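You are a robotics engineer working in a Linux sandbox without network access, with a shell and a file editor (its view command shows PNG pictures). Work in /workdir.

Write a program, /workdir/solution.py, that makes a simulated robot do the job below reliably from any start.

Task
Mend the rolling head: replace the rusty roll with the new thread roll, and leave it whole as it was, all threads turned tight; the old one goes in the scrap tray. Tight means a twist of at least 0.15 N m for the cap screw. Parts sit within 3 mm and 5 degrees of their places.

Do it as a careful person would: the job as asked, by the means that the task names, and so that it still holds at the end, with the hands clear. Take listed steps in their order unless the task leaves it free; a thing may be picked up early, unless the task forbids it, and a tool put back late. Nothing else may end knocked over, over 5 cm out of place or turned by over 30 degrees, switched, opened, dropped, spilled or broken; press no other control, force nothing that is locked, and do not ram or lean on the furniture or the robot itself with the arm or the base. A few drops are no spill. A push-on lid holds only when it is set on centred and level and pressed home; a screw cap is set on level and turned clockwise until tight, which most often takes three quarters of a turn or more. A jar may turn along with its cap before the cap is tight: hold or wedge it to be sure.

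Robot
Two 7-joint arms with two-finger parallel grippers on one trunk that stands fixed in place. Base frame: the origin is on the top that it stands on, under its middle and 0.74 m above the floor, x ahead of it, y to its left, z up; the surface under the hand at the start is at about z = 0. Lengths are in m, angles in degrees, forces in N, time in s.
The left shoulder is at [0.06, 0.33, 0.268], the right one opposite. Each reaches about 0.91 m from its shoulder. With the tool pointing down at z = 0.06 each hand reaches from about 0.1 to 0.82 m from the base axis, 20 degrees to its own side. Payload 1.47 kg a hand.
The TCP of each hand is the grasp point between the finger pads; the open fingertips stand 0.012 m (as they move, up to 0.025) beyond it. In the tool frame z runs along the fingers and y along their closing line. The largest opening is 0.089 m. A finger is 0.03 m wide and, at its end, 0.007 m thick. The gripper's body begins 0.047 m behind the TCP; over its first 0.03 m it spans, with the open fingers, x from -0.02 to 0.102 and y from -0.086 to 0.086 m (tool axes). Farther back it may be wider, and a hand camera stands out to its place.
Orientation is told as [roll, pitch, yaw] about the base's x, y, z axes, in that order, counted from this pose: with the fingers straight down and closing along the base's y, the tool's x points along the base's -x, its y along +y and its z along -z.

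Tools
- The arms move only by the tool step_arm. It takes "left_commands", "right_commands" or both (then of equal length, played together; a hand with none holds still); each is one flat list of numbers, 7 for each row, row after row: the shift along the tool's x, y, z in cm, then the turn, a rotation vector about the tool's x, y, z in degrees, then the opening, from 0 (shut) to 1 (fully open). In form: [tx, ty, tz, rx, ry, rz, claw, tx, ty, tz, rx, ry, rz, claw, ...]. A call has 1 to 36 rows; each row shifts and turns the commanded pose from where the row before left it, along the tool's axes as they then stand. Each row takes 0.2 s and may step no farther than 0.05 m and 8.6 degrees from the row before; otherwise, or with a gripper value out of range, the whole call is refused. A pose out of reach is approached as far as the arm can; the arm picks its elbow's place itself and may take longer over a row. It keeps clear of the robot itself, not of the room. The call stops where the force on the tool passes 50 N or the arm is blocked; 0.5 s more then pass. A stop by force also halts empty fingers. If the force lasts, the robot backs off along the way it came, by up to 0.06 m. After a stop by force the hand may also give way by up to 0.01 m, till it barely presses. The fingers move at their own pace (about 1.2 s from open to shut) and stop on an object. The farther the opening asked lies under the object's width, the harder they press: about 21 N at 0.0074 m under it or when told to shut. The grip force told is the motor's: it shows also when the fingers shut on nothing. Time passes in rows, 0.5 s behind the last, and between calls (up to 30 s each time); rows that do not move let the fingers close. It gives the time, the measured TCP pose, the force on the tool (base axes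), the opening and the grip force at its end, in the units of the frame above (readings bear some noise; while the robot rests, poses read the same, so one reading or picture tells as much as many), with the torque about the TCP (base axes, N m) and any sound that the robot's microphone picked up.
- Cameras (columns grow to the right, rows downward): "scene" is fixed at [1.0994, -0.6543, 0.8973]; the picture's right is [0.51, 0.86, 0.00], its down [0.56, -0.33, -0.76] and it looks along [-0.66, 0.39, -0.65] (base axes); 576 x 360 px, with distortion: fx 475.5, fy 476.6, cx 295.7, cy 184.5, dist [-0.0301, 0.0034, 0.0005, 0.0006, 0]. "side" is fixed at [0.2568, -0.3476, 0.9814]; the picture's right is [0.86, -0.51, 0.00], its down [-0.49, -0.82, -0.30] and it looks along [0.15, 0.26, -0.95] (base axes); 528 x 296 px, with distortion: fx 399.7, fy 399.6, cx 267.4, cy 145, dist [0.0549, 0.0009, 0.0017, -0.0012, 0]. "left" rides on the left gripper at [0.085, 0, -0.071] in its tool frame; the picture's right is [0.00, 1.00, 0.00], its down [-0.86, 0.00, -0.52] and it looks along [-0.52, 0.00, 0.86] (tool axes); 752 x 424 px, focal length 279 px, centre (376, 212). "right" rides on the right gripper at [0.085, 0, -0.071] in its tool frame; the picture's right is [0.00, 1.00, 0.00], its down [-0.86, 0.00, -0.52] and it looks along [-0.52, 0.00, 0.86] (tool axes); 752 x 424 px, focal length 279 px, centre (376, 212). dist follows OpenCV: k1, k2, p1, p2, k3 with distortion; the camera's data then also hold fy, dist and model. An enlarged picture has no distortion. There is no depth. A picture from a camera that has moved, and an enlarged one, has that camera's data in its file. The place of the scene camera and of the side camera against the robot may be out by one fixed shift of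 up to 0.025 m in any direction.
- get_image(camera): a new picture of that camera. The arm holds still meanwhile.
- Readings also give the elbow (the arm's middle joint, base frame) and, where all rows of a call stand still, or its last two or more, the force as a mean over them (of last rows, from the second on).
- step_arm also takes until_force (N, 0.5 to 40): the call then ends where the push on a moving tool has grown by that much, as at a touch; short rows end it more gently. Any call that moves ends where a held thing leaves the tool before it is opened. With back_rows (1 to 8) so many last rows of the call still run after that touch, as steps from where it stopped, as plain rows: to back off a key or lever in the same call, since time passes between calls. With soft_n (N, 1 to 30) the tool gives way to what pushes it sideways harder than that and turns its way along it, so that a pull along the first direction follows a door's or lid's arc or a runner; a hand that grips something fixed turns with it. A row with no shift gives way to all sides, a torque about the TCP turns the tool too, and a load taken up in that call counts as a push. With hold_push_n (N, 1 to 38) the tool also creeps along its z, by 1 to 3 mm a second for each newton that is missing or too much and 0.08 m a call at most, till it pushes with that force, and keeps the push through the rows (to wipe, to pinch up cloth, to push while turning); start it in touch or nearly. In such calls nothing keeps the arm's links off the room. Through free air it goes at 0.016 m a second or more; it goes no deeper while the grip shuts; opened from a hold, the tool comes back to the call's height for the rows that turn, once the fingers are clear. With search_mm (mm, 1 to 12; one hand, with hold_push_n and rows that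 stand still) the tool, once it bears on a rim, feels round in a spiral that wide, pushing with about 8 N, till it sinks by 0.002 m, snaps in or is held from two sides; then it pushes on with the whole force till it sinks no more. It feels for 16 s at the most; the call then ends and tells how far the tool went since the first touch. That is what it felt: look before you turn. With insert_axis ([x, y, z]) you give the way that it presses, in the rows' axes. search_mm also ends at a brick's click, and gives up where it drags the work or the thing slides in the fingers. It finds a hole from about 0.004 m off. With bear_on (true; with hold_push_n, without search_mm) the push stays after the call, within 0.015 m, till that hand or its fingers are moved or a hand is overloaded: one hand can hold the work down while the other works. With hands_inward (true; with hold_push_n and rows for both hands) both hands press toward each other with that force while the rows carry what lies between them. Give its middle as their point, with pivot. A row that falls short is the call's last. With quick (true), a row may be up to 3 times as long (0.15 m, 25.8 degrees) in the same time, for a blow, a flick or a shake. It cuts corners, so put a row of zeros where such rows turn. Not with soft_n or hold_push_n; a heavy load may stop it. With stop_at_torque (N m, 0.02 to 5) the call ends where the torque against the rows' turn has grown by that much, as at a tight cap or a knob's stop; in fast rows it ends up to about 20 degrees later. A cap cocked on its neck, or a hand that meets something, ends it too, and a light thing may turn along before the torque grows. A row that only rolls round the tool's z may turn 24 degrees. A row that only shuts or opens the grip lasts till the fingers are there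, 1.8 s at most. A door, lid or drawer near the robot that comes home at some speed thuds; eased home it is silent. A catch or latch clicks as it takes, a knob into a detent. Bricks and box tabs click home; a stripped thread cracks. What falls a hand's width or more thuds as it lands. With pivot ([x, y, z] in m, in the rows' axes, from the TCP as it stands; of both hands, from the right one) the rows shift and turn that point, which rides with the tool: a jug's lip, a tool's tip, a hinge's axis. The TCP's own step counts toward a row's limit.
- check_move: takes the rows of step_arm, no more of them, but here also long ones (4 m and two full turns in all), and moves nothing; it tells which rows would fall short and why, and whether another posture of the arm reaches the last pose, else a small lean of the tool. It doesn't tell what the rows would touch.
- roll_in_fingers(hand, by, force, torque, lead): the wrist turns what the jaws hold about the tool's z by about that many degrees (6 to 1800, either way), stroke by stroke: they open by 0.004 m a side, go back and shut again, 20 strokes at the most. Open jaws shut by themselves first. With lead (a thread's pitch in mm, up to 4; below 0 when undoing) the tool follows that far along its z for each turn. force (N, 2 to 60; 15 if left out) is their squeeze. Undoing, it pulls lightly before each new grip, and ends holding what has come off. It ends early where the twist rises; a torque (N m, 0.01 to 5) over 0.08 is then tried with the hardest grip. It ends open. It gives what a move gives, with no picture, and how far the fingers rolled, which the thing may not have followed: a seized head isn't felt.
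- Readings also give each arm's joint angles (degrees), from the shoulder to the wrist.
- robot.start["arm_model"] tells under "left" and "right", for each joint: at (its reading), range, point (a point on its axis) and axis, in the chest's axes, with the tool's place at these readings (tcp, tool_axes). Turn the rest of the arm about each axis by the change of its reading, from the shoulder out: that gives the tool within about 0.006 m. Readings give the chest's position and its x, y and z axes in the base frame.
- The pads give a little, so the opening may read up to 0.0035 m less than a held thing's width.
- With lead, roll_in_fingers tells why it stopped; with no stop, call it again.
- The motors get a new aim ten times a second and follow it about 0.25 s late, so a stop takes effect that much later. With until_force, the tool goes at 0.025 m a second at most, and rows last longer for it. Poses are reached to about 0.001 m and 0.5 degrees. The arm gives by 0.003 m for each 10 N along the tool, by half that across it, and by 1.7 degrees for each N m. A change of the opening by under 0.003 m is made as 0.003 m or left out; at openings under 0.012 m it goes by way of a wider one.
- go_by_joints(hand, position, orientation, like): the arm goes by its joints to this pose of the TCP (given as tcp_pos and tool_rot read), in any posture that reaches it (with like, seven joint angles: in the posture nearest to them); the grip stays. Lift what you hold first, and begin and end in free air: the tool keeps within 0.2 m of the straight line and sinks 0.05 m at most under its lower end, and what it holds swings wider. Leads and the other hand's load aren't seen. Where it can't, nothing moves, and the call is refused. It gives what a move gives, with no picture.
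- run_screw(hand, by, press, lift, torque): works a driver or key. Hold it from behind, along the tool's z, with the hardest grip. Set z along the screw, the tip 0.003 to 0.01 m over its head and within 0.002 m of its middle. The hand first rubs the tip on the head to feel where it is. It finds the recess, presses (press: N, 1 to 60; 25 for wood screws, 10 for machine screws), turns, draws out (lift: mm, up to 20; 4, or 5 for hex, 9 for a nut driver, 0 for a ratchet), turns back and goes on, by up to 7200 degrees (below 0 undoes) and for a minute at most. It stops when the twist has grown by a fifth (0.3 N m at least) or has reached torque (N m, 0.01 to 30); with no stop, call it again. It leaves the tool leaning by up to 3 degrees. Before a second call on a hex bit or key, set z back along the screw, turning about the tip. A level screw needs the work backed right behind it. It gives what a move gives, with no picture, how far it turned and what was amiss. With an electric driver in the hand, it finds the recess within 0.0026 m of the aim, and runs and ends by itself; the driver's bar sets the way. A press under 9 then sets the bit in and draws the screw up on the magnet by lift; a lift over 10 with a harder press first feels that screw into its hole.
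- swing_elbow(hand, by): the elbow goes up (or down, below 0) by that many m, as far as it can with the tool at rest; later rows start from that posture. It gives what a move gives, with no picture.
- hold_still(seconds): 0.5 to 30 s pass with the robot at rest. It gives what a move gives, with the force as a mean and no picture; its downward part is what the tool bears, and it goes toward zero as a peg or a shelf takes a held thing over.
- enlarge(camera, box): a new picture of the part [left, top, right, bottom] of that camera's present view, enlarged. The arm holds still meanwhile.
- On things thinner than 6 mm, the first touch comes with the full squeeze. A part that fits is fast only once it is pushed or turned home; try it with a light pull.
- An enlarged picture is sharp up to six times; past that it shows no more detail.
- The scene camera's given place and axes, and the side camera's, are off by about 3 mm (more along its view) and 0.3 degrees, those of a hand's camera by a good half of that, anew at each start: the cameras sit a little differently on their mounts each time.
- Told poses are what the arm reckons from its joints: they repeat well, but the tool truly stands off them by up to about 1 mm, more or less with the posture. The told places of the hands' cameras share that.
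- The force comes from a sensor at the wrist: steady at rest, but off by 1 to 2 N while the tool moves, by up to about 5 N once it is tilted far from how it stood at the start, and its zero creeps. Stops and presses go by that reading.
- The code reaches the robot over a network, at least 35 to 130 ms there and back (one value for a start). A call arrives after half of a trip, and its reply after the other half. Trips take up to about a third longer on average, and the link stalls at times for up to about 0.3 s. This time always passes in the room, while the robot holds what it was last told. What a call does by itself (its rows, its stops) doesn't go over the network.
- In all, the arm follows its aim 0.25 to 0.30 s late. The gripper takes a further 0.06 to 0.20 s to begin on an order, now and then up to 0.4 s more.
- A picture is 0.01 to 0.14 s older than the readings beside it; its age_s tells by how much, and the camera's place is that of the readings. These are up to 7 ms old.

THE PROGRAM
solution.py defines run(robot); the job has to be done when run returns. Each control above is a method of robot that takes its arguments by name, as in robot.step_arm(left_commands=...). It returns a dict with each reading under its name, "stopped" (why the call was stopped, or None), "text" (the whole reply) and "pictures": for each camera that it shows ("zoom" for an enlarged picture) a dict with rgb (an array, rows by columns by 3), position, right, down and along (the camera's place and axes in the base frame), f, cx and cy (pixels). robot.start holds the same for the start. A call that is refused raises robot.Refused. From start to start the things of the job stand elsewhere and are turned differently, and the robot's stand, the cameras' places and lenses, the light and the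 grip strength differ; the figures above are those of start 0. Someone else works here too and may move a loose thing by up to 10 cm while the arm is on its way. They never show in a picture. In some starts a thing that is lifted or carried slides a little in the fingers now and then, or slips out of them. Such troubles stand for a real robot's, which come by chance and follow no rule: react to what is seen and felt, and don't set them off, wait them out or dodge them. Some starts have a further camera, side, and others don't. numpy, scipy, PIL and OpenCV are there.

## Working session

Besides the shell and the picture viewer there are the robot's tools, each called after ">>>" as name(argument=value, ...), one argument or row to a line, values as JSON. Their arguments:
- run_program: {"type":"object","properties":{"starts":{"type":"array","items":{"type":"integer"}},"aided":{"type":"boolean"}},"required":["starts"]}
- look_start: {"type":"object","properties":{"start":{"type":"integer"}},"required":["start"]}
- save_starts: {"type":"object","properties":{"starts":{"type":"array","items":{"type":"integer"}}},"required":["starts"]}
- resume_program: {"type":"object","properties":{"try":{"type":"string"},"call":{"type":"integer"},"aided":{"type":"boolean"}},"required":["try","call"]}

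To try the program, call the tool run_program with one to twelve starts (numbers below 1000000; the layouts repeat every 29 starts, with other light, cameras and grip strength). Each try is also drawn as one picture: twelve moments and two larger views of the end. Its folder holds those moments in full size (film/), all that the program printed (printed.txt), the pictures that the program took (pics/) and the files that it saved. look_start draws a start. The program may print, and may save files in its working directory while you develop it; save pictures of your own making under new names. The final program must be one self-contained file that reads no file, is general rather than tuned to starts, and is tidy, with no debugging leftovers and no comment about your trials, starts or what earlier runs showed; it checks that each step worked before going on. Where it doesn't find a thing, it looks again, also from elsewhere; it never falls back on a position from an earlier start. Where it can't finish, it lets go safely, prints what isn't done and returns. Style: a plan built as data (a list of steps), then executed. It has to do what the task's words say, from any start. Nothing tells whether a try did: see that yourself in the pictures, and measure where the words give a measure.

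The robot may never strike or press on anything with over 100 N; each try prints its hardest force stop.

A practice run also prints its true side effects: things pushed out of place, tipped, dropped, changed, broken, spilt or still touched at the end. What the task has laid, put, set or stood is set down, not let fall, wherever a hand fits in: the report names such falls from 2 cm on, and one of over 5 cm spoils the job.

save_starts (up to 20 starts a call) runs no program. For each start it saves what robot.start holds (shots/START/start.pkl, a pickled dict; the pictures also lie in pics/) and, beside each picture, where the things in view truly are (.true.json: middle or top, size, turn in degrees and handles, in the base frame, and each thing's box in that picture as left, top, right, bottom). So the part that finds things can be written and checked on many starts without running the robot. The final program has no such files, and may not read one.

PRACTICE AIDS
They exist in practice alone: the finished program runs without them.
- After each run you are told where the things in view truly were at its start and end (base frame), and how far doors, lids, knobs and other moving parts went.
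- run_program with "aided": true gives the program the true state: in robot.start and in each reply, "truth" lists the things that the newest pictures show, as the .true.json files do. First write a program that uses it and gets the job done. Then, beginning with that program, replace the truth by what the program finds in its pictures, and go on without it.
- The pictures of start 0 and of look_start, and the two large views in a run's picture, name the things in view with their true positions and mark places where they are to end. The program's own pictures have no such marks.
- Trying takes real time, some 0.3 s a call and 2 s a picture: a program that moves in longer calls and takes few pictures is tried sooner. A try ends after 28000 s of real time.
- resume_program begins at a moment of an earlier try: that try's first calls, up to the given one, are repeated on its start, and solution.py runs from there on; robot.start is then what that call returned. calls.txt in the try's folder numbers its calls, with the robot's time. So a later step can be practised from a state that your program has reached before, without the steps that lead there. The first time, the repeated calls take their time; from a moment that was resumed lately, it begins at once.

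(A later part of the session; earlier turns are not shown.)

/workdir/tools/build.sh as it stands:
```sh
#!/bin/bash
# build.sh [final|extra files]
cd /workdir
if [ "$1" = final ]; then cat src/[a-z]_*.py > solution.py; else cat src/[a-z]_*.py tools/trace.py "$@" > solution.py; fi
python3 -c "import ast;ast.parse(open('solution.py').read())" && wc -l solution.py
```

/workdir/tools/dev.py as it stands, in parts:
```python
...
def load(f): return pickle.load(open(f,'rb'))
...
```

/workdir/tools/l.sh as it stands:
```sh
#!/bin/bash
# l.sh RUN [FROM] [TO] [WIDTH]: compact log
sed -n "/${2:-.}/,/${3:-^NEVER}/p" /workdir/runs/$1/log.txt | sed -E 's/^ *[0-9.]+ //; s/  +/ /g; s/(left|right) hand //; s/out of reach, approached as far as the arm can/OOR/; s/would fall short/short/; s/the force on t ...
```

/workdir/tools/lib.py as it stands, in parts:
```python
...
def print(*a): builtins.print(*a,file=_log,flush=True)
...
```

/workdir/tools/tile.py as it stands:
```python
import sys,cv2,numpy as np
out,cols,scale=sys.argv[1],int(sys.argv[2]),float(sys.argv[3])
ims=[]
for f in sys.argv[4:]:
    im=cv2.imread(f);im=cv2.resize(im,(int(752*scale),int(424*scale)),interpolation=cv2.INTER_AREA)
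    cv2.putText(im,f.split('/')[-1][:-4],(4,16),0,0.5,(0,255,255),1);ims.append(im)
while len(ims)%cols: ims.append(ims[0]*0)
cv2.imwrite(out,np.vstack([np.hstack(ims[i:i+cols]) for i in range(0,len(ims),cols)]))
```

>>> run_program(
  starts=[1000,1001,1002,1003,1004,1005,1006,1007,1008,1009,1010,1011],
  aided=false,
)

```text
start 1000: the program ran to its end; ended at 1093 s after 506 calls; force stops 0; side effects: none; picture: runs/045_start1000/film.png
truly, at the start (base frame, m): thread roll middle [0.148, -0.211, 0.013], turned -78.0 degrees; bronze thrust washer middle [0.296, -0.128, 0.073], turned -45.0 degrees; thread roll middle [0.348, -0.114, 0.057], turned -45.0 degrees; bronze thrust washer middle [0.348, -0.114, 0.073], turned -45.0 degrees; thread roll middle [0.31, -0.076, 0.057], turned -45.0 degrees; bronze thrust washer middle [0.31, -0.076, 0.073], turned -45.0 degrees; front plate middle [0.313, -0.112, 0.089], turned -45.0 degrees; cap screw middle [0.296, -0.128, 0.082], turned -45.0 degrees; cap screw middle [0.348, -0.114, 0.082], turned -45.0 degrees; cap screw middle [0.31, -0.076, 0.082], turned -45.0 degrees; rusty roll middle [0.296, -0.128, 0.057], turned -45.0 degrees; scrap tray top [0.155, 0.111, 0.004], turned -66.0 degrees; tee handled hex key middle [0.484, -0.23, 0.058], turned -45.0 degrees; leaflet middle [0.563, -0.02, 0.133], turned -59.0 degrees; scrap tray middle [0.155, 0.111, 0.015], turned -66.0 degrees
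truly, at the end (base frame, m): thread roll middle [0.296, -0.128, 0.057], turned -24.0 degrees; bronze thrust washer middle [0.296, -0.128, 0.073], turned -30.0 degrees; thread roll middle [0.348, -0.114, 0.057], turned -45.0 degrees; bronze thrust washer middle [0.348, -0.114, 0.073], turned -45.0 degrees; thread roll middle [0.31, -0.076, 0.057], turned -45.0 degrees; bronze thrust washer middle [0.31, -0.076, 0.073], turned -45.0 degrees; front plate middle [0.313, -0.111, 0.089], turned -45.0 degrees; cap screw middle [0.296, -0.128, 0.082], turned -9.0 degrees; cap screw middle [0.348, -0.114, 0.082], turned -10.0 degrees; cap screw middle [0.31, -0.076, 0.082], turned -13.0 degrees; rusty roll middle [0.154, 0.111, 0.017], turned -63.0 degrees; scrap tray top [0.155, 0.111, 0.004], turned -66.0 degrees
The rolling head is mended.

start 1001: the program ran to its end; ended at 1166 s after 515 calls; force stops 0; side effects: none; picture: runs/045_start1001/film.png
truly, at the start (base frame, m): thread roll middle [0.353, 0.299, 0.013], turned -76.0 degrees; thread roll middle [0.31, 0.076, 0.057], turned -135.0 degrees; thread roll middle [0.348, 0.114, 0.057], turned -135.0 degrees; bronze thrust washer middle [0.348, 0.114, 0.073], turned -135.0 degrees; front plate middle [0.313, 0.111, 0.089], turned -135.0 degrees; cap screw middle [0.296, 0.128, 0.082], turned -135.0 degrees; cap screw middle [0.31, 0.076, 0.082], turned -135.0 degrees; cap screw middle [0.348, 0.114, 0.082], turned -135.0 degrees; rusty roll middle [0.296, 0.128, 0.057], turned -135.0 degrees; scrap tray top [0.479, 0.193, 0.004], turned 176.0 degrees; leaflet middle [0.598, -0.047, 0.133], turned -137.0 degrees; scrap tray middle [0.479, 0.193, 0.015], turned 176.0 degrees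; tee handled hex key middle [0.194, -0.06, 0.058], turned -135.0 degrees
truly, at the end (base frame, m): thread roll middle [0.296, 0.128, 0.057], turned -145.0 degrees; bronze thrust washer middle [0.296, 0.128, 0.073], turned -150.0 degrees; thread roll middle [0.31, 0.076, 0.057], turned -135.0 degrees; bronze thrust washer middle [0.31, 0.076, 0.073], turned -135.0 degrees; thread roll middle [0.348, 0.114, 0.057], turned -135.0 degrees; bronze thrust washer middle [0.348, 0.114, 0.073], turned -135.0 degrees; front plate middle [0.313, 0.112, 0.089], turned -135.0 degrees; cap screw middle [0.296, 0.128, 0.082], turned -102.0 degrees; cap screw middle [0.31, 0.076, 0.082], turned -96.0 degrees; cap screw middle [0.348, 0.114, 0.082], turned -100.0 degrees; rusty roll middle [0.48, 0.193, 0.017], turned -1.0 degrees; scrap tray top [0.479, 0.193, 0.004], turned 176.0 degrees
Stopped: there is no free spot for the fallen hex key.  Not done: put the hex key back; inspect the head; draw the hand back.

start 1002: the program ran to its end; ended at 1034 s after 455 calls; force stops 0; side effects: none; picture: runs/045_start1002/film.png
truly, at the start (base frame, m): thread roll middle [0.468, -0.06, 0.013], turned 95.0 degrees; bronze thrust washer middle [0.367, -0.199, 0.073], turned -45.0 degrees; thread roll middle [0.419, -0.185, 0.057], turned -45.0 degrees; bronze thrust washer middle [0.419, -0.185, 0.073], turned -45.0 degrees; thread roll middle [0.381, -0.147, 0.057], turned -45.0 degrees; bronze thrust washer middle [0.381, -0.147, 0.073], turned -45.0 degrees; front plate middle [0.383, -0.182, 0.089], turned -45.0 degrees; cap screw middle [0.367, -0.199, 0.082], turned -45.0 degrees; cap screw middle [0.419, -0.185, 0.082], turned -45.0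 degrees; cap screw middle [0.381, -0.147, 0.082], turned -45.0 degrees; rusty roll middle [0.367, -0.199, 0.057], turned -45.0 degrees; scrap tray top [0.201, -0.082, 0.004], turned 121.0 degrees; tee handled hex key middle [0.555, -0.301, 0.058], turned -45.0 degrees; leaflet middle [0.645, -0.017, 0.133], turned -43.0 degrees; scrap tray middle [0.201, -0.082, 0.015], turned 121.0 degrees
truly, at the end (base frame, m): thread roll middle [0.367, -0.199, 0.057], turned 107.0 degrees; thread roll middle [0.419, -0.185, 0.057], turned -45.0 degrees; bronze thrust washer middle [0.419, -0.185, 0.073], turned -45.0 degrees; thread roll middle [0.381, -0.147, 0.057], turned -45.0 degrees; bronze thrust washer middle [0.381, -0.147, 0.073], turned -45.0 degrees; front plate middle [0.383, -0.182, 0.089], turned -45.0 degrees; cap screw middle [0.367, -0.199, 0.082], turned -27.0 degrees; cap screw middle [0.419, -0.185, 0.082], turned -15.0 degrees; cap screw middle [0.381, -0.147, 0.082], turned -16.0 degrees; rusty roll middle [0.202, -0.08, 0.017], turned 122.0 degrees; scrap tray top [0.201, -0.082, 0.004], turned 121.0 degrees
The rolling head is mended.

start 1003: the program ran to its end; ended at 1053 s after 471 calls; force stops 0; side effects: none; picture: runs/045_start1003/film.png
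truly, at the start (base frame, m): thread roll middle [0.438, 0.117, 0.013], turned -94.0 degrees; bronze thrust washer middle [0.296, 0.128, 0.073], turned -135.0 degrees; thread roll middle [0.31, 0.076, 0.057], turned -135.0 degrees; bronze thrust washer middle [0.31, 0.076, 0.073], turned -135.0 degrees; thread roll middle [0.348, 0.114, 0.057], turned -135.0 degrees; bronze thrust washer middle [0.348, 0.114, 0.073], turned -135.0 degrees; front plate middle [0.313, 0.111, 0.089], turned -135.0 degrees; cap screw middle [0.296, 0.128, 0.082], turned -135.0 degrees; cap screw middle [0.31, 0.076, 0.082], turned -135.0 degrees; cap screw middle [0.348, 0.114, 0.082], turned -135.0 degrees; rusty roll middle [0.296, 0.128, 0.057], turned -135.0 degrees; scrap tray top [0.55, 0.247, 0.004], turned -106.0 degrees; leaflet middle [0.547, -0.054, 0.133], turned -141.0 degrees; tee handled hex key middle [0.194, -0.06, 0.058], turned -135.0 degrees; scrap tray middle [0.55, 0.247, 0.015], turned -106.0 degrees
truly, at the end (base frame, m): thread roll middle [0.296, 0.128, 0.057], turned -157.0 degrees; bronze thrust washer middle [0.297, 0.128, 0.073], turned -135.0 degrees; thread roll middle [0.31, 0.076, 0.057], turned -135.0 degrees; bronze thrust washer middle [0.31, 0.076, 0.073], turned -135.0 degrees; thread roll middle [0.348, 0.114, 0.057], turned -135.0 degrees; bronze thrust washer middle [0.348, 0.114, 0.073], turned -135.0 degrees; front plate middle [0.313, 0.111, 0.089], turned -135.0 degrees; cap screw middle [0.296, 0.128, 0.082], turned -108.0 degrees; cap screw middle [0.31, 0.076, 0.082], turned -138.0 degrees; cap screw middle [0.348, 0.114, 0.082], turned -135.0 degrees; rusty roll middle [0.551, 0.248, 0.017], turned -106.0 degrees; scrap tray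 top [0.55, 0.247, 0.004], turned -106.0 degrees
The rolling head is mended.

start 1004: the program ran to its end; ended at 1168 s after 550 calls; force stops 0; side effects: none; picture: runs/045_start1004/film.png
truly, at the start (base frame, m): thread roll middle [0.191, -0.244, 0.013], turned -35.0 degrees; bronze thrust washer middle [0.367, -0.199, 0.073], turned -45.0 degrees; thread roll middle [0.419, -0.185, 0.057], turned -45.0 degrees; bronze thrust washer middle [0.419, -0.185, 0.073], turned -45.0 degrees; thread roll middle [0.381, -0.147, 0.057], turned -45.0 degrees; bronze thrust washer middle [0.381, -0.147, 0.073], turned -45.0 degrees; front plate middle [0.383, -0.182, 0.089], turned -45.0 degrees; cap screw middle [0.367, -0.199, 0.082], turned -45.0 degrees; cap screw middle [0.419, -0.185, 0.082], turned -45.0 degrees; cap screw middle [0.381, -0.147, 0.082], turned -45.0 degrees; rusty roll middle [0.367, -0.199, 0.057], turned -45.0 degrees; scrap tray top [0.196, -0.004, 0.004], turned -44.0 degrees; leaflet middle [0.579, 0.001, 0.133], turned -55.0 degrees; tee handled hex key middle [0.555, -0.301, 0.058], turned -45.0 degrees; scrap tray middle [0.196, -0.004, 0.015], turned -44.0 degrees
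truly, at the end (base frame, m): thread roll middle [0.367, -0.199, 0.057], turned -23.0 degrees; bronze thrust washer middle [0.367, -0.198, 0.073], turned 4.0 degrees; thread roll middle [0.419, -0.185, 0.057], turned -45.0 degrees; bronze thrust washer middle [0.419, -0.185, 0.073], turned -45.0 degrees; thread roll middle [0.381, -0.147, 0.057], turned -45.0 degrees; bronze thrust washer middle [0.381, -0.147, 0.073], turned -45.0 degrees; front plate middle [0.384, -0.182, 0.089], turned -45.0 degrees; cap screw middle [0.367, -0.199, 0.082], turned -17.0 degrees; cap screw middle [0.419, -0.185, 0.082], turned -149.0 degrees; cap screw middle [0.381, -0.147, 0.082], turned -15.0 degrees; rusty roll middle [0.196, -0.002, 0.017], turned -44.0 degrees; scrap tray top [0.196, -0.004, 0.004], turned -44.0 degrees
The rolling head is mended.

start 1005: the program ran to its end; ended at 1122 s after 475 calls; force stops 0; side effects: none; picture: runs/045_start1005/film.png
truly, at the start (base frame, m): thread roll middle [0.252, 0.228, 0.013], turned 34.0 degrees; bronze thrust washer middle [0.296, 0.128, 0.073], turned -135.0 degrees; thread roll middle [0.31, 0.076, 0.057], turned -135.0 degrees; thread roll middle [0.348, 0.114, 0.057], turned -135.0 degrees; bronze thrust washer middle [0.348, 0.114, 0.073], turned -135.0 degrees; front plate middle [0.313, 0.111, 0.089], turned -135.0 degrees; cap screw middle [0.296, 0.128, 0.082], turned -135.0 degrees; cap screw middle [0.31, 0.076, 0.082], turned -135.0 degrees; cap screw middle [0.348, 0.114, 0.082], turned -135.0 degrees; rusty roll middle [0.296, 0.128, 0.057], turned -135.0 degrees; scrap tray top [0.431, 0.244, 0.004], turned 27.0 degrees; leaflet middle [0.533, -0.012, 0.133], turned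 -155.0 degrees; tee handled hex key middle [0.194, -0.06, 0.058], turned -135.0 degrees; scrap tray middle [0.431, 0.244, 0.015], turned 27.0 degrees
truly, at the end (base frame, m): thread roll middle [0.296, 0.128, 0.057], turned -133.0 degrees; bronze thrust washer middle [0.296, 0.128, 0.073], turned -135.0 degrees; thread roll middle [0.31, 0.076, 0.057], turned -135.0 degrees; bronze thrust washer middle [0.31, 0.076, 0.073], turned -135.0 degrees; thread roll middle [0.348, 0.114, 0.057], turned -135.0 degrees; bronze thrust washer middle [0.348, 0.114, 0.073], turned -135.0 degrees; front plate middle [0.313, 0.112, 0.089], turned -135.0 degrees; cap screw middle [0.296, 0.128, 0.082], turned -107.0 degrees; cap screw middle [0.31, 0.076, 0.082], turned -115.0 degrees; cap screw middle [0.348, 0.114, 0.082], turned -107.0 degrees; rusty roll middle [0.433, 0.245, 0.017], turned 26.0 degrees; scrap tray top [0.431, 0.244, 0.004], turned 27.0 degrees
The rolling head is mended.

start 1006: the program ran to its end; ended at 1020 s after 455 calls; force stops 0; side effects: none; picture: runs/045_start1006/film.png
truly, at the start (base frame, m): thread roll middle [0.273, 0.324, 0.013], turned 22.0 degrees; bronze thrust washer middle [0.296, 0.128, 0.073], turned -135.0 degrees; thread roll middle [0.31, 0.076, 0.057], turned -135.0 degrees; bronze thrust washer middle [0.31, 0.076, 0.073], turned -135.0 degrees; thread roll middle [0.348, 0.114, 0.057], turned -135.0 degrees; bronze thrust washer middle [0.348, 0.114, 0.073], turned -135.0 degrees; front plate middle [0.313, 0.111, 0.089], turned -135.0 degrees; cap screw middle [0.296, 0.128, 0.082], turned -135.0 degrees; cap screw middle [0.31, 0.076, 0.082], turned -135.0 degrees; cap screw middle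 [0.348, 0.114, 0.082], turned -135.0 degrees; rusty roll middle [0.296, 0.128, 0.057], turned -135.0 degrees; scrap tray top [0.473, 0.215, 0.004], turned -9.0 degrees; leaflet middle [0.557, -0.061, 0.133], turned -134.0 degrees; tee handled hex key middle [0.194, -0.06, 0.058], turned -135.0 degrees; scrap tray middle [0.473, 0.215, 0.015], turned -9.0 degrees
truly, at the end (base frame, m): thread roll middle [0.296, 0.128, 0.057], turned -111.0 degrees; bronze thrust washer middle [0.297, 0.128, 0.073], turned -119.0 degrees; thread roll middle [0.31, 0.076, 0.057], turned -135.0 degrees; bronze thrust washer middle [0.31, 0.076, 0.073], turned -135.0 degrees; thread roll middle [0.348, 0.114, 0.057], turned -135.0 degrees; bronze thrust washer middle [0.348, 0.114, 0.073], turned -135.0 degrees; front plate middle [0.313, 0.111, 0.089], turned -135.0 degrees; cap screw middle [0.296, 0.128, 0.082], turned -102.0 degrees; cap screw middle [0.31, 0.076, 0.082], turned -113.0 degrees; cap screw middle [0.348, 0.114, 0.082], turned -129.0 degrees; rusty roll middle [0.475, 0.214, 0.017], turned -9.0 degrees; scrap tray top [0.473, 0.215, 0.004], turned -9.0 degrees
The rolling head is mended.

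start 1007: the program ran to its end; ended at 1166 s after 499 calls; force stops 0; side effects: none; picture: runs/045_start1007/film.png
truly, at the start (base frame, m): thread roll middle [0.484, -0.202, 0.013], turned 44.0 degrees; bronze thrust washer middle [0.332, -0.234, 0.073], turned -45.0 degrees; thread roll middle [0.383, -0.22, 0.057], turned -45.0 degrees; bronze thrust washer middle [0.383, -0.22, 0.073], turned -45.0 degrees; thread roll middle [0.346, -0.182, 0.057], turned -45.0 degrees; bronze thrust washer middle [0.346, -0.182, 0.073], turned -45.0 degrees; front plate middle [0.348, -0.218, 0.089], turned -45.0 degrees; cap screw middle [0.332, -0.234, 0.082], turned -45.0 degrees; cap screw middle [0.383, -0.22, 0.082], turned -45.0 degrees; cap screw middle [0.346, -0.182, 0.082], turned -45.0 degrees; rusty roll middle [0.332, -0.234, 0.057], turned -45.0 degrees; scrap tray top [0.205, -0.085, 0.004], turned 79.0 degrees; leaflet middle [0.593, -0.026, 0.133], turned -45.0 degrees; tee handled hex key middle [0.52, -0.336, 0.058], turned -45.0 degrees; scrap tray middle [0.205, -0.085, 0.015], turned 79.0 degrees
truly, at the end (base frame, m): thread roll middle [0.332, -0.234, 0.057], turned 44.0 degrees; bronze thrust washer middle [0.332, -0.234, 0.073], turned -45.0 degrees; thread roll middle [0.383, -0.22, 0.057], turned -45.0 degrees; bronze thrust washer middle [0.383, -0.22, 0.073], turned -45.0 degrees; thread roll middle [0.346, -0.182, 0.057], turned -45.0 degrees; bronze thrust washer middle [0.346, -0.182, 0.073], turned -45.0 degrees; front plate middle [0.348, -0.217, 0.089], turned -45.0 degrees; cap screw middle [0.332, -0.234, 0.082], turned -8.0 degrees; cap screw middle [0.383, -0.22, 0.082], turned -16.0 degrees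; cap screw middle [0.346, -0.182, 0.082], turned -15.0 degrees; rusty roll middle [0.204, -0.084, 0.017], turned 78.0 degrees; scrap tray top [0.205, -0.085, 0.004], turned 79.0 degrees
The rolling head is mended.

start 1008: the program ran to its end; ended at 1109 s after 495 calls; force stops 0; side effects: none; picture: runs/045_start1008/film.png
truly, at the start (base frame, m): thread roll middle [0.207, 0.233, 0.013], turned 64.0 degrees; bronze thrust washer middle [0.296, 0.199, 0.073], turned -135.0 degrees; thread roll middle [0.31, 0.147, 0.057], turned -135.0 degrees; bronze thrust washer middle [0.31, 0.147, 0.073], turned -135.0 degrees; thread roll middle [0.348, 0.185, 0.057], turned -135.0 degrees; bronze thrust washer middle [0.348, 0.185, 0.073], turned -135.0 degrees; front plate middle [0.313, 0.182, 0.089], turned -135.0 degrees; cap screw middle [0.296, 0.199, 0.082], turned -135.0 degrees; cap screw middle [0.31, 0.147, 0.082], turned -135.0 degrees; cap screw middle [0.348, 0.185, 0.082], turned -135.0 degrees; rusty roll middle [0.296, 0.199, 0.057], turned -135.0 degrees; scrap tray top [0.272, 0.414, 0.004], turned -64.0 degrees; tee handled hex key middle [0.194, 0.011, 0.058], turned -135.0 degrees; leaflet middle [0.455, -0.018, 0.133], turned -152.0 degrees; scrap tray middle [0.272, 0.414, 0.015], turned -64.0 degrees
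truly, at the end (base frame, m): thread roll middle [0.296, 0.199, 0.057], turned 22.0 degrees; bronze thrust washer middle [0.297, 0.199, 0.073], turned -120.0 degrees; thread roll middle [0.31, 0.147, 0.057], turned -135.0 degrees; bronze thrust washer middle [0.31, 0.147, 0.073], turned -135.0 degrees; thread roll middle [0.348, 0.185, 0.057], turned -135.0 degrees; bronze thrust washer middle [0.348, 0.185, 0.073], turned -135.0 degrees; front plate middle [0.313, 0.182, 0.089], turned -135.0 degrees; cap screw middle [0.296, 0.199, 0.082], turned -108.0 degrees; cap screw middle [0.31, 0.147, 0.082], turned -114.0 degrees; cap screw middle [0.348, 0.185, 0.082], turned -102.0 degrees; rusty roll middle [0.272, 0.414, 0.017], turned -65.0 degrees; scrap tray top [0.272, 0.414, 0.004], turned -64.0 degrees
The rolling head is mended.

start 1009: the program ran to its end; ended at 975 s after 456 calls; force stops 0; side effects: none; picture: runs/045_start1009/film.png
truly, at the start (base frame, m): thread roll middle [0.073, -0.122, 0.013], turned 68.0 degrees; thread roll middle [0.215, -0.177, 0.057], turned -90.0 degrees; thread roll middle [0.215, -0.123, 0.057], turned -90.0 degrees; bronze thrust washer middle [0.215, -0.123, 0.073], turned -90.0 degrees; front plate middle [0.192, -0.15, 0.089], turned -90.0 degrees; cap screw middle [0.169, -0.15, 0.082], turned -90.0 degrees; cap screw middle [0.216, -0.177, 0.082], turned -90.0 degrees; cap screw middle [0.215, -0.123, 0.082], turned -90.0 degrees; rusty roll middle [0.169, -0.15, 0.057], turned -90.0 degrees; scrap tray top [0.189, 0.069, 0.004], turned -99.0 degrees; leaflet middle [0.502, -0.075, 0.133], turned -91.0 degrees; tee handled hex key middle [0.23, -0.355, 0.058], turned -90.0 degrees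; scrap tray middle [0.189, 0.069, 0.015], turned -99.0 degrees
truly, at the end (base frame, m): thread roll middle [0.169, -0.15, 0.057], turned 71.0 degrees; bronze thrust washer middle [0.169, -0.15, 0.073], turned 120.0 degrees; thread roll middle [0.215, -0.177, 0.057], turned -90.0 degrees; bronze thrust washer middle [0.215, -0.177, 0.073], turned -90.0 degrees; thread roll middle [0.215, -0.123, 0.057], turned -90.0 degrees; bronze thrust washer middle [0.216, -0.123, 0.073], turned -90.0 degrees; front plate middle [0.193, -0.15, 0.089], turned -90.0 degrees; cap screw middle [0.169, -0.15, 0.082], turned -93.0 degrees; cap screw middle [0.216, -0.177, 0.082], turned -94.0 degrees; cap screw middle [0.215, -0.123, 0.082], turned -94.0 degrees; rusty roll middle [0.189, 0.071, 0.017], turned -99.0 degrees; scrap tray top [0.189, 0.069, 0.004], turned -99.0 degrees
The rolling head is mended.

start 1010: the program ran to its end; ended at 1000 s after 454 calls; force stops 0; side effects: none; picture: runs/045_start1010/film.png
truly, at the start (base frame, m): thread roll middle [0.239, -0.168, 0.013], turned -75.0 degrees; bronze thrust washer middle [0.367, -0.199, 0.073], turned -45.0 degrees; thread roll middle [0.419, -0.185, 0.057], turned -45.0 degrees; bronze thrust washer middle [0.419, -0.185, 0.073], turned -45.0 degrees; thread roll middle [0.381, -0.147, 0.057], turned -45.0 degrees; bronze thrust washer middle [0.381, -0.147, 0.073], turned -45.0 degrees; front plate middle [0.383, -0.182, 0.089], turned -45.0 degrees; cap screw middle [0.367, -0.199, 0.082], turned -45.0 degrees; cap screw middle [0.419, -0.185, 0.082], turned -45.0 degrees; cap screw middle [0.381, -0.147, 0.082], turned -45.0 degrees; rusty roll middle [0.367, -0.199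, 0.057], turned -45.0 degrees; scrap tray top [0.264, -0.025, 0.004], turned 125.0 degrees; leaflet middle [0.604, -0.015, 0.133], turned -41.0 degrees; tee handled hex key middle [0.555, -0.301, 0.058], turned -45.0 degrees; scrap tray middle [0.264, -0.025, 0.015], turned 125.0 degrees
truly, at the end (base frame, m): thread roll middle [0.367, -0.199, 0.057], turned 153.0 degrees; bronze thrust washer middle [0.367, -0.198, 0.073], turned -45.0 degrees; thread roll middle [0.419, -0.185, 0.057], turned -45.0 degrees; bronze thrust washer middle [0.419, -0.185, 0.073], turned -45.0 degrees; thread roll middle [0.381, -0.147, 0.057], turned -45.0 degrees; bronze thrust washer middle [0.381, -0.147, 0.073], turned -45.0 degrees; front plate middle [0.384, -0.182, 0.089], turned -45.0 degrees; cap screw middle [0.367, -0.199, 0.082], turned -47.0 degrees; cap screw middle [0.419, -0.185, 0.082], turned -51.0 degrees; cap screw middle [0.381, -0.147, 0.082], turned -49.0 degrees; rusty roll middle [0.264, -0.025, 0.017], turned -54.0 degrees; scrap tray top [0.264, -0.025, 0.004], turned 125.0 degrees
The rolling head is mended.

start 1011: the program ran to its end; ended at 1016 s after 451 calls; force stops 0; side effects: none; picture: runs/045_start1011/film.png
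truly, at the start (base frame, m): thread roll middle [0.341, -0.324, 0.013], turned 49.0 degrees; bronze thrust washer middle [0.367, -0.199, 0.073], turned -45.0 degrees; thread roll middle [0.419, -0.185, 0.057], turned -45.0 degrees; bronze thrust washer middle [0.419, -0.185, 0.073], turned -45.0 degrees; thread roll middle [0.381, -0.147, 0.057], turned -45.0 degrees; bronze thrust washer middle [0.381, -0.147, 0.073], turned -45.0 degrees; front plate middle [0.383, -0.182, 0.089], turned -45.0 degrees; cap screw middle [0.367, -0.199, 0.082], turned -45.0 degrees; cap screw middle [0.419, -0.185, 0.082], turned -45.0 degrees; cap screw middle [0.381, -0.147, 0.082], turned -45.0 degrees; rusty roll middle [0.367, -0.199, 0.057], turned -45.0 degrees; scrap tray top [0.252, 0.031, 0.004], turned -48.0 degrees; tee handled hex key middle [0.555, -0.301, 0.058], turned -45.0 degrees; leaflet middle [0.638, -0.032, 0.133], turned -48.0 degrees; scrap tray middle [0.252, 0.031, 0.015], turned -48.0 degrees
truly, at the end (base frame, m): thread roll middle [0.367, -0.199, 0.057], turned -177.0 degrees; bronze thrust washer middle [0.367, -0.199, 0.073], turned 33.0 degrees; thread roll middle [0.419, -0.185, 0.057], turned -45.0 degrees; bronze thrust washer middle [0.419, -0.185, 0.073], turned -45.0 degrees; thread roll middle [0.381, -0.147, 0.057], turned -45.0 degrees; bronze thrust washer middle [0.381, -0.147, 0.073], turned -45.0 degrees; front plate middle [0.384, -0.182, 0.089], turned -45.0 degrees; cap screw middle [0.367, -0.199, 0.082], turned -37.0 degrees; cap screw middle [0.419, -0.185, 0.082], turned -18.0 degrees; cap screw middle [0.381, -0.147, 0.082], turned -24.0 degrees; rusty roll middle [0.253, 0.034, 0.017], turned -46.0 degrees; scrap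 tray top [0.252, 0.031, 0.004], turned -48.0 degrees
The rolling head is mended.
```

View /workdir/runs/045_start1001/film.png

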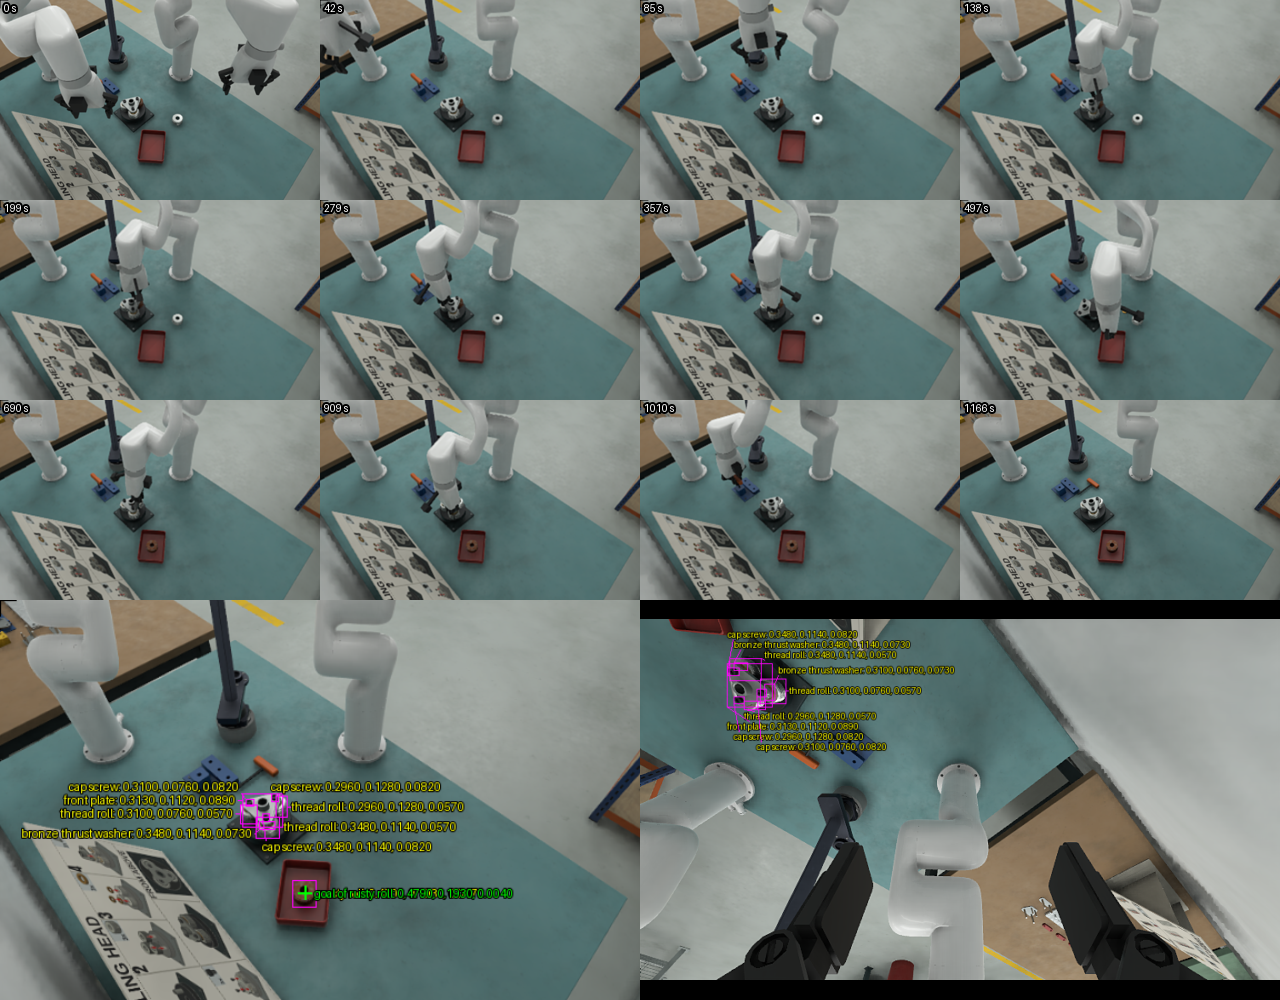

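```bash
cd /workdir && cp solution.py final_045.py; tail -75 runs/045_start1001/calls.txt | awk '{printf "%s:%s:%s  ", $1,$2,$4}'; ls runs/045_start1001/pics | grep png | tail -22 | tr '\n' ' '; tools/build.sh
```

```text
441:1042.8:step_arm  442:1043.7:step_arm  443:1045.1:step_arm  444:1046.1:step_arm  445:1047.3:step_arm  446:1048.4:step_arm  447:1050.4:step_arm  448:1051.6:step_arm  449:1053.5:step_arm  450:1054.4:step_arm  451:1055.2:step_arm  452:1056.0:step_arm  453:1057.5:step_arm  454:1057.5:check_move  455:1058.6:step_arm  456:1060.8:step_arm  457:1060.8:enlarge  458:1061.0:check_move  459:1061.8:step_arm  460:1064.8:step_arm  461:1067.2:step_arm  462:1067.2:enlarge  463:1068.3:step_arm  464:1072.3:step_arm  465:1074.0:step_arm  466:1075.5:step_arm  467:1075.7:check_move  468:1076.5:step_arm  469:1078.9:step_arm  470:1079.0:get_image  471:1081.0:step_arm  472:1085.2:step_arm  473:1086.3:swing_elbow  474:1086.3:get_image  475:1089.4:step_arm  476:1089.5:get_image  477:1092.5:step_arm  478:1092.6:get_image  479:1095.7:step_arm  480:1095.7:get_image  481:1101.8:step_arm  482:1103.6:step_arm  483:1103.7:enlarge  484:1107.5:step_arm  485:1107.6:enlarge  486:1111.4:step_arm  487:1113.0:swing_elbow  488:1113.1:enlarge  489:1115.8:step_arm  490:1118.4:step_arm  491:1119.7:swing_elbow  492:1121.3:step_arm  493:1121.4:check_move  494:1123.2:step_arm  495:1124.3:swing_elbow  496:1127.3:step_arm  497:1128.2:step_arm  498:1129.8:step_arm  499:1132.2:step_arm  500:1134.0:step_arm  501:1135.4:step_arm  502:1135.7:check_move  503:1138.3:step_arm  504:1139.1:step_arm  505:1143.6:step_arm  506:1145.4:step_arm  507:1147.4:step_arm  508:1149.2:step_arm  509:1150.8:step_arm  510:1152.3:step_arm  511:1154.8:step_arm  512:1156.6:step_arm  513:1163.2:step_arm  514:1164.0:step_arm  515:1165.7:step_arm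  330_zoom.png 333_zoom.png 340_zoom.png 342_zoom.png 379_zoom.png 381_zoom.png 418_zoom.png 420_zoom.png 456_zoom.png 460_left.png 464_left.png 474_zoom.png 508_zoom.png 514_zoom.png 522_left.png 526_left.png 528_left.png 530_left.png 532_left.png 535_zoom.png 537_zoom.png 540_zoom.png 2060 solution.py
```

>>> run_program(
  starts=[1001],
  aided=true,
)

```text
start 1001: the program ran to its end; ended at 1135 s after 496 calls; force stops 0; side effects: none; picture: runs/046_start1001/film.png
truly, at the start (base frame, m): thread roll middle [0.353, 0.299, 0.013], turned -76.0 degrees; thread roll middle [0.31, 0.076, 0.057], turned -135.0 degrees; thread roll middle [0.348, 0.114, 0.057], turned -135.0 degrees; bronze thrust washer middle [0.348, 0.114, 0.073], turned -135.0 degrees; front plate middle [0.313, 0.111, 0.089], turned -135.0 degrees; cap screw middle [0.296, 0.128, 0.082], turned -135.0 degrees; cap screw middle [0.31, 0.076, 0.082], turned -135.0 degrees; cap screw middle [0.348, 0.114, 0.082], turned -135.0 degrees; rusty roll middle [0.296, 0.128, 0.057], turned -135.0 degrees; scrap tray top [0.479, 0.193, 0.004], turned 176.0 degrees; leaflet middle [0.598, -0.047, 0.133], turned -137.0 degrees; scrap tray middle [0.479, 0.193, 0.015], turned 176.0 degrees; tee handled hex key middle [0.194, -0.06, 0.058], turned -135.0 degrees
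truly, at the end (base frame, m): thread roll middle [0.296, 0.128, 0.057], turned -143.0 degrees; bronze thrust washer middle [0.297, 0.128, 0.073], turned -150.0 degrees; thread roll middle [0.31, 0.076, 0.057], turned -135.0 degrees; bronze thrust washer middle [0.31, 0.076, 0.073], turned -135.0 degrees; thread roll middle [0.348, 0.114, 0.057], turned -135.0 degrees; bronze thrust washer middle [0.348, 0.114, 0.073], turned -135.0 degrees; front plate middle [0.313, 0.112, 0.089], turned -135.0 degrees; cap screw middle [0.296, 0.128, 0.082], turned -103.0 degrees; cap screw middle [0.31, 0.076, 0.082], turned -97.0 degrees; cap screw middle [0.348, 0.114, 0.082], turned -102.0 degrees; rusty roll middle [0.48, 0.192, 0.017], turned -4.0 degrees; scrap tray top [0.479, 0.193, 0.004], turned 176.0 degrees
The rolling head is mended.
```

```bash
cd /workdir && tools/l.sh 046_start1001 "tighten cap screw 1" | grep -v press | cut -c1-130 | head -70; python3 tools/tile.py view/t.png 2 0.9 runs/045_start1001/pics/{474_zoom,508_zoom,514_zoom,522_left}.png
```

```text
#422 == tighten cap screw 1
#422 > take_key 
#426 fit_oblong hex_key,[192.0 -56.6 180.0] -> P([194.8 -60.1 0.0],45.9) 
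#430 fit_oblong hex_key,[194.8 -60.1 0.0] -> P([194.8 -59.2 0.0],-135.1) 
#432 feel [194.8 -59.2 99.0] miss [-0.2 0.1 -0.7] dF [-0.3 0.7 0.3] gap 39.6 elb 0.00
#434 feel [194.8 -59.2 149.0] miss [-0.5 -0.3 -0.2] dF [-0.3 0.5 -0.1] gap 17.6 elb -0.01
#439 measure -> True hex key [0.1 0.0 -4.5 -0.2 0.0] q1.00 pic69 err [0.8 -0.7 -1.0] tilt 0
#439 > try_key 0,-1,0
#443 feel [295.8 128.1 189.5] miss [-0.0 -0.3 -0.3] dF [0. 0.5 0.1] gap 17.6 elb -0.06
#445 ! step_arm stopped in row 7 (left hand): the torque grew by the amount asked
#449 feel [295.8 128.1 202.3] miss [-0.4 0.1 0.2] dF [ 0. 0.3 -0.1] gap 17.6 elb -0.05
#449 try_key -> True 
#449 == tighten cap screw 2
#449 > try_key 1,-1,0
#453 feel [309.4 76.2 189.5] miss [-0.0 0.0 0.1] dF [ 0.2 0.2 -0.2] gap 17.6 elb -0.05
#455 ! step_arm stopped in row 5 (left hand): the torque grew by the amount asked
#458 feel [309.4 76.2 202.3] miss [0.1 0.0 0.4] dF [-0.1 0.2 -0.5] gap 17.6 elb -0.05
#458 try_key -> True 
#458 == tighten cap screw 3
#458 > try_key 2,-1,0
#462 feel [347.6 113.9 189.5] miss [-0.2 -0.2 -0.6] dF [-0.1 -0.1 -0.3] gap 17.6 elb -0.04
#464 ! step_arm stopped in row 7 (left hand): the torque grew by the amount asked
#468 feel [347.6 114.0 202.3] miss [0.3 0.0 0.6] dF [-0.3 0.2 -0.5] gap 17.6 elb -0.03
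#468 try_key -> True 
#468 == put the hex key back
#468 > holster (44.9)
#472 measure -> True hex key [0.2 0.0 -5.0 -0.2 0.0] q1.00 pic70 err [0.5 -0.3 0.7] tilt 0
#476 fit_standing key_holder,[194.8 -60.1 0.0],0.008 -> None q0.44 pic71 
#478 feel [195.0 -59.9 96.0] miss [0.2 -0.5 2.4] dF [-0.6 2.1 5.6] gap 17.6 elb 0.01
#484 fit_oblong hex_key,[194.8 -60.1 180.0] -> P([193.7 -57.1 0.0],45.2) 
#484 == inspect the head
#487 fit_rise -> 0.0003315 q0.79 pic73
#487 looks_seated front_plate -> True 
#489 fit_rise -> -0.0002081 q0.76 pic74
#491 fit_rise -> -0.0005614 q1.00 pic75
#493 fit_rise -> -0.0003692 q0.94 pic76
#493 == draw the hand back
#496 END
```

View /workdir/view/t.png

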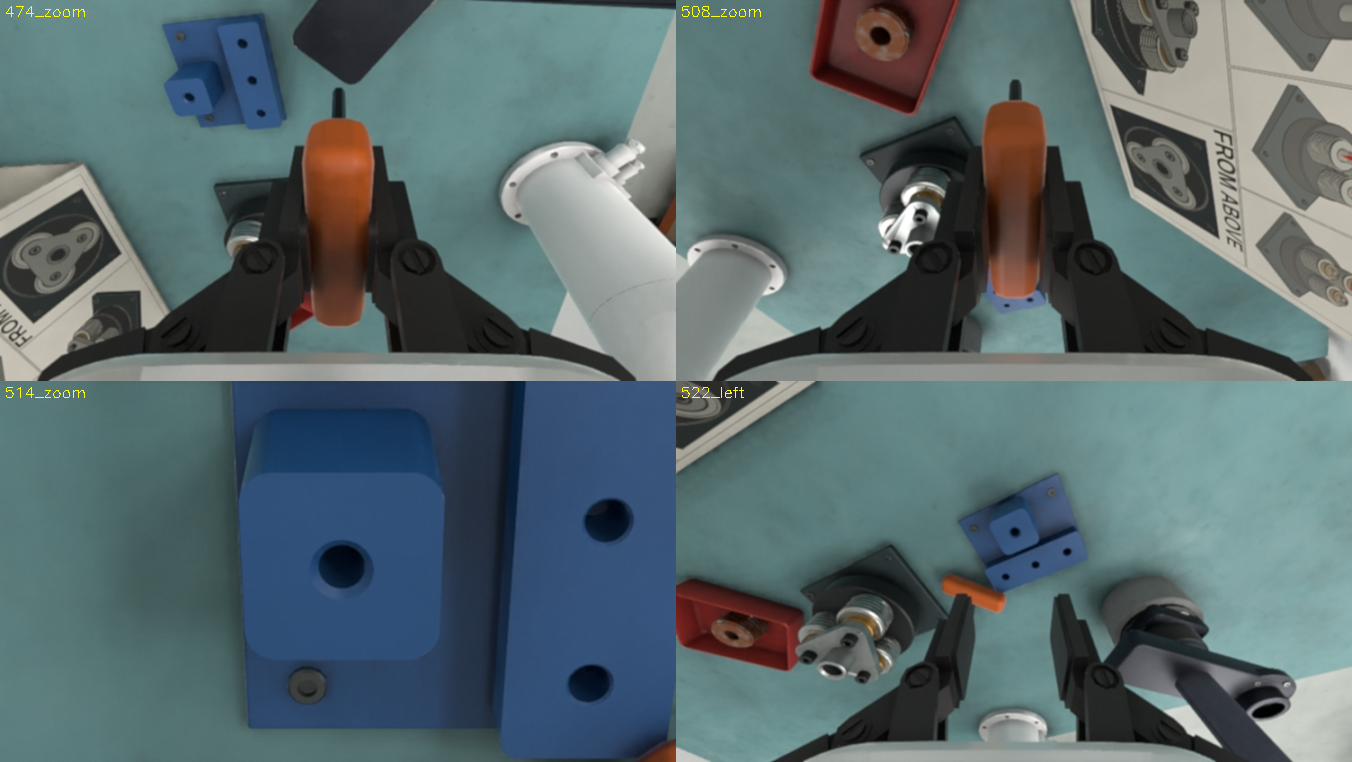

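```bash
cd /workdir && cat tools/x_keydrop.py; cat tools/dev.py; python3 - <<'EOF'
import json,numpy as np
def ray(f,px,py):
    c=json.load(open(f)); c=c.get('camera',c)
    d=np.array(c['along'])+np.array(c['right'])*(px-c['cx'])/c['f']+np.array(c['down'])*(py-c['cy'])/c['f']
    return np.array(c['position']),d
def onz(f,px,py,z):
    o,d=ray(f,px/0.9,py/0.9); return (o+d*(z-o[2])/d[2])
f='runs/045_start1001/pics/514_zoom.json'
print(json.load(open(f)))
h=onz(f,342,570-381,0.045); print('hole',h)
for n,(x,y) in dict(left=(243,570),right=(443,570),top=(342,473),bottom=(342,660)).items(): print(n,np.round((onz(f,x,y-381,0.045)-h)*1e3,1))
for z in (0.015,0.02,0.025,0.03):
  print(z,[np.round((onz(f,x,y-381,z)-h)[:2]*1e3,1) for x,y in ((608,521),(590,683),(512,570))])
f='runs/045_start1001/pics/474_zoom.json'
h=onz(f,189,97,0.045); print(h)
for z in (0.015,0.02,0.025,0.03):
  print(z,[np.round((onz(f,x,y,z)-h)[:2]*1e3,1) for x,y in ((242,44),(252,80),(261,113))])
EOF
```

```text
def _drop(job):
    job.arm.set_gap(0.05); job.arm.set_gap(0.0)
def _keytruth(job, tag):
    for t in _S['truth']:
        if 'key' in t['name']: _w(tag, t['centre'], t['foot_top_z'], t['yaw'], t['tilt'])
def _go(job):
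    job.take_key()
    a, b = job.places[HOLDER].pos, job.places[HEAD].pos
    p = a + SHARE * (b - a) + at(SIDE * unit(bearing(b - a) + 90), 0.0)
    job.go(at(p, 0.2), job.arm.heading(p) + WR)
    _S['held'] = 'key'
    _drop(job); job.still_has_key()
    for name, action, *a in PLAN[17:]: action(job, *a)
# loads the src files for offline work
import glob,pickle,sys,time
import numpy as np
for f in sorted(glob.glob('/workdir/src/[a-z]_*.py')): exec(compile(open(f).read(),f,'exec'),globals())
HEADS={'A':(0.38891,-0.17678,-45),'B':(.31820,.10607,-135),'C':(.24749,.03536,-135),'D':(.31820,.17678,-135),'E':(.2,-.15,-90),'F':(.31820,-.10607,-45),'G':(.35355,-.21213,-45)}
LAY={s:k for k,v in dict(A=(0,1,3,5,7,12,16,18,24,25,27),B=(2,6,10,11,15,17,19,20),C=(4,13,26,28),D=(8,22),E=(9,23),F=(14,),G=(21,)).items() for s in v}
def head_of(s): return HEADS[LAY[s%29]]
def load(f): return pickle.load(open(f,'rb'))
def pic_of(r): return list(r['pictures'].values())[0]
def tool_of(p):
    C=np.array([[0,1,0],[-.855,0,-.5186],[-.5186,0,.855]]);A=np.array([p['right'],p['down'],p['along']]);R=A.T@C
    return p['position']-R@[.085,0,-.071],R
def overlay(view,edges,origin,axes,s=2,im=None,col=(0,0,255)):
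    if im is None: im=cv2.resize((255*(view.rgb[...,::-1]/255.)**.7).astype('uint8'),None,fx=s,fy=s,interpolation=cv2.INTER_CUBIC)
    px,n,v=draw(view,edges,origin,axes)
    for p in px[v]: cv2.circle(im,tuple(int(round(x)) for x in ((p+.5)*s-.5)*16),12,col,-1,cv2.LINE_AA,4)
    return im
import json,os,re
def pics_of(run):
    fs=sorted((f for f in glob.glob(f'/workdir/runs/{run}/pics/*.png') if not os.path.basename(f).startswith('000_')),key=lambda f:int(os.path.basename(f).split('_')[0]))
    return [None]+fs
def picture(f):
    p=json.load(open(f[:-4]+'.json'));p['rgb']=cv2.imread(f)[...,::-1].copy();p['position']=np.array(p['position']);return p
def shift_of(run):
    m=re.search(r'fit_head.*-> \(P\(\[(.*?)\],(.*?)\),\[(.*?)\]',open(f'/workdir/runs/{run}/log.txt').read())
    return np.array(m[1].split(),float)*1e-3,float(m[2]),np.array(m[3].split(),float)*1e-3
def view_of(run,n,table=None):
    p=picture(pics_of(run)[n]);pos,R=tool_of(p);return View(p,p["position"]+R@shift_of(run)[2],table),pos,R
{'position': [0.1328, -0.1194, 0.2502], 'right': [-0.7013, 0.7129, -0.0009], 'down': [0.6116, 0.6022, 0.5132], 'along': [0.3664, 0.3593, -0.8583], 'f': 1397.7, 'cx': 381.0, 'cy': 417.5, 'age_s': 0.021}
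hole [ 0.19342858 -0.06024622  0.045     ]
left [ 12.1 -12.3   0. ]
right [-12.4  12.6   0. ]
top [-12.4 -12.2   0. ]
bottom [12.5 12.3 -0. ]
0.015 [array([-35. ,  38.6]), array([-9.6, 63.7]), array([-15. ,  32.9])]
0.02 [array([-35.6,  36.5]), array([-10.7,  61.1]), array([-16. ,  30.9])]
0.025 [array([-36.1,  34.4]), array([-11.8,  58.5]), array([-16.9,  29. ])]
0.03 [array([-36.6,  32.3]), array([-12.9,  55.8]), array([-17.9,  27. ])]
[ 0.18912028 -0.05929069  0.045     ]
0.015 [array([-56.3,  11.4]), array([-31.5,  36.4]), array([-6.1, 61.9])]
0.02 [array([-58.6,  11.5]), array([-34.3,  36. ]), array([-9.2, 61.1])]
0.025 [array([-60.8,  11.6]), array([-37. ,  35.7]), array([-12.4,  60.3])]
0.03 [array([-63.1,  11.6]), array([-39.7,  35.3]), array([-15.5,  59.5])]
```

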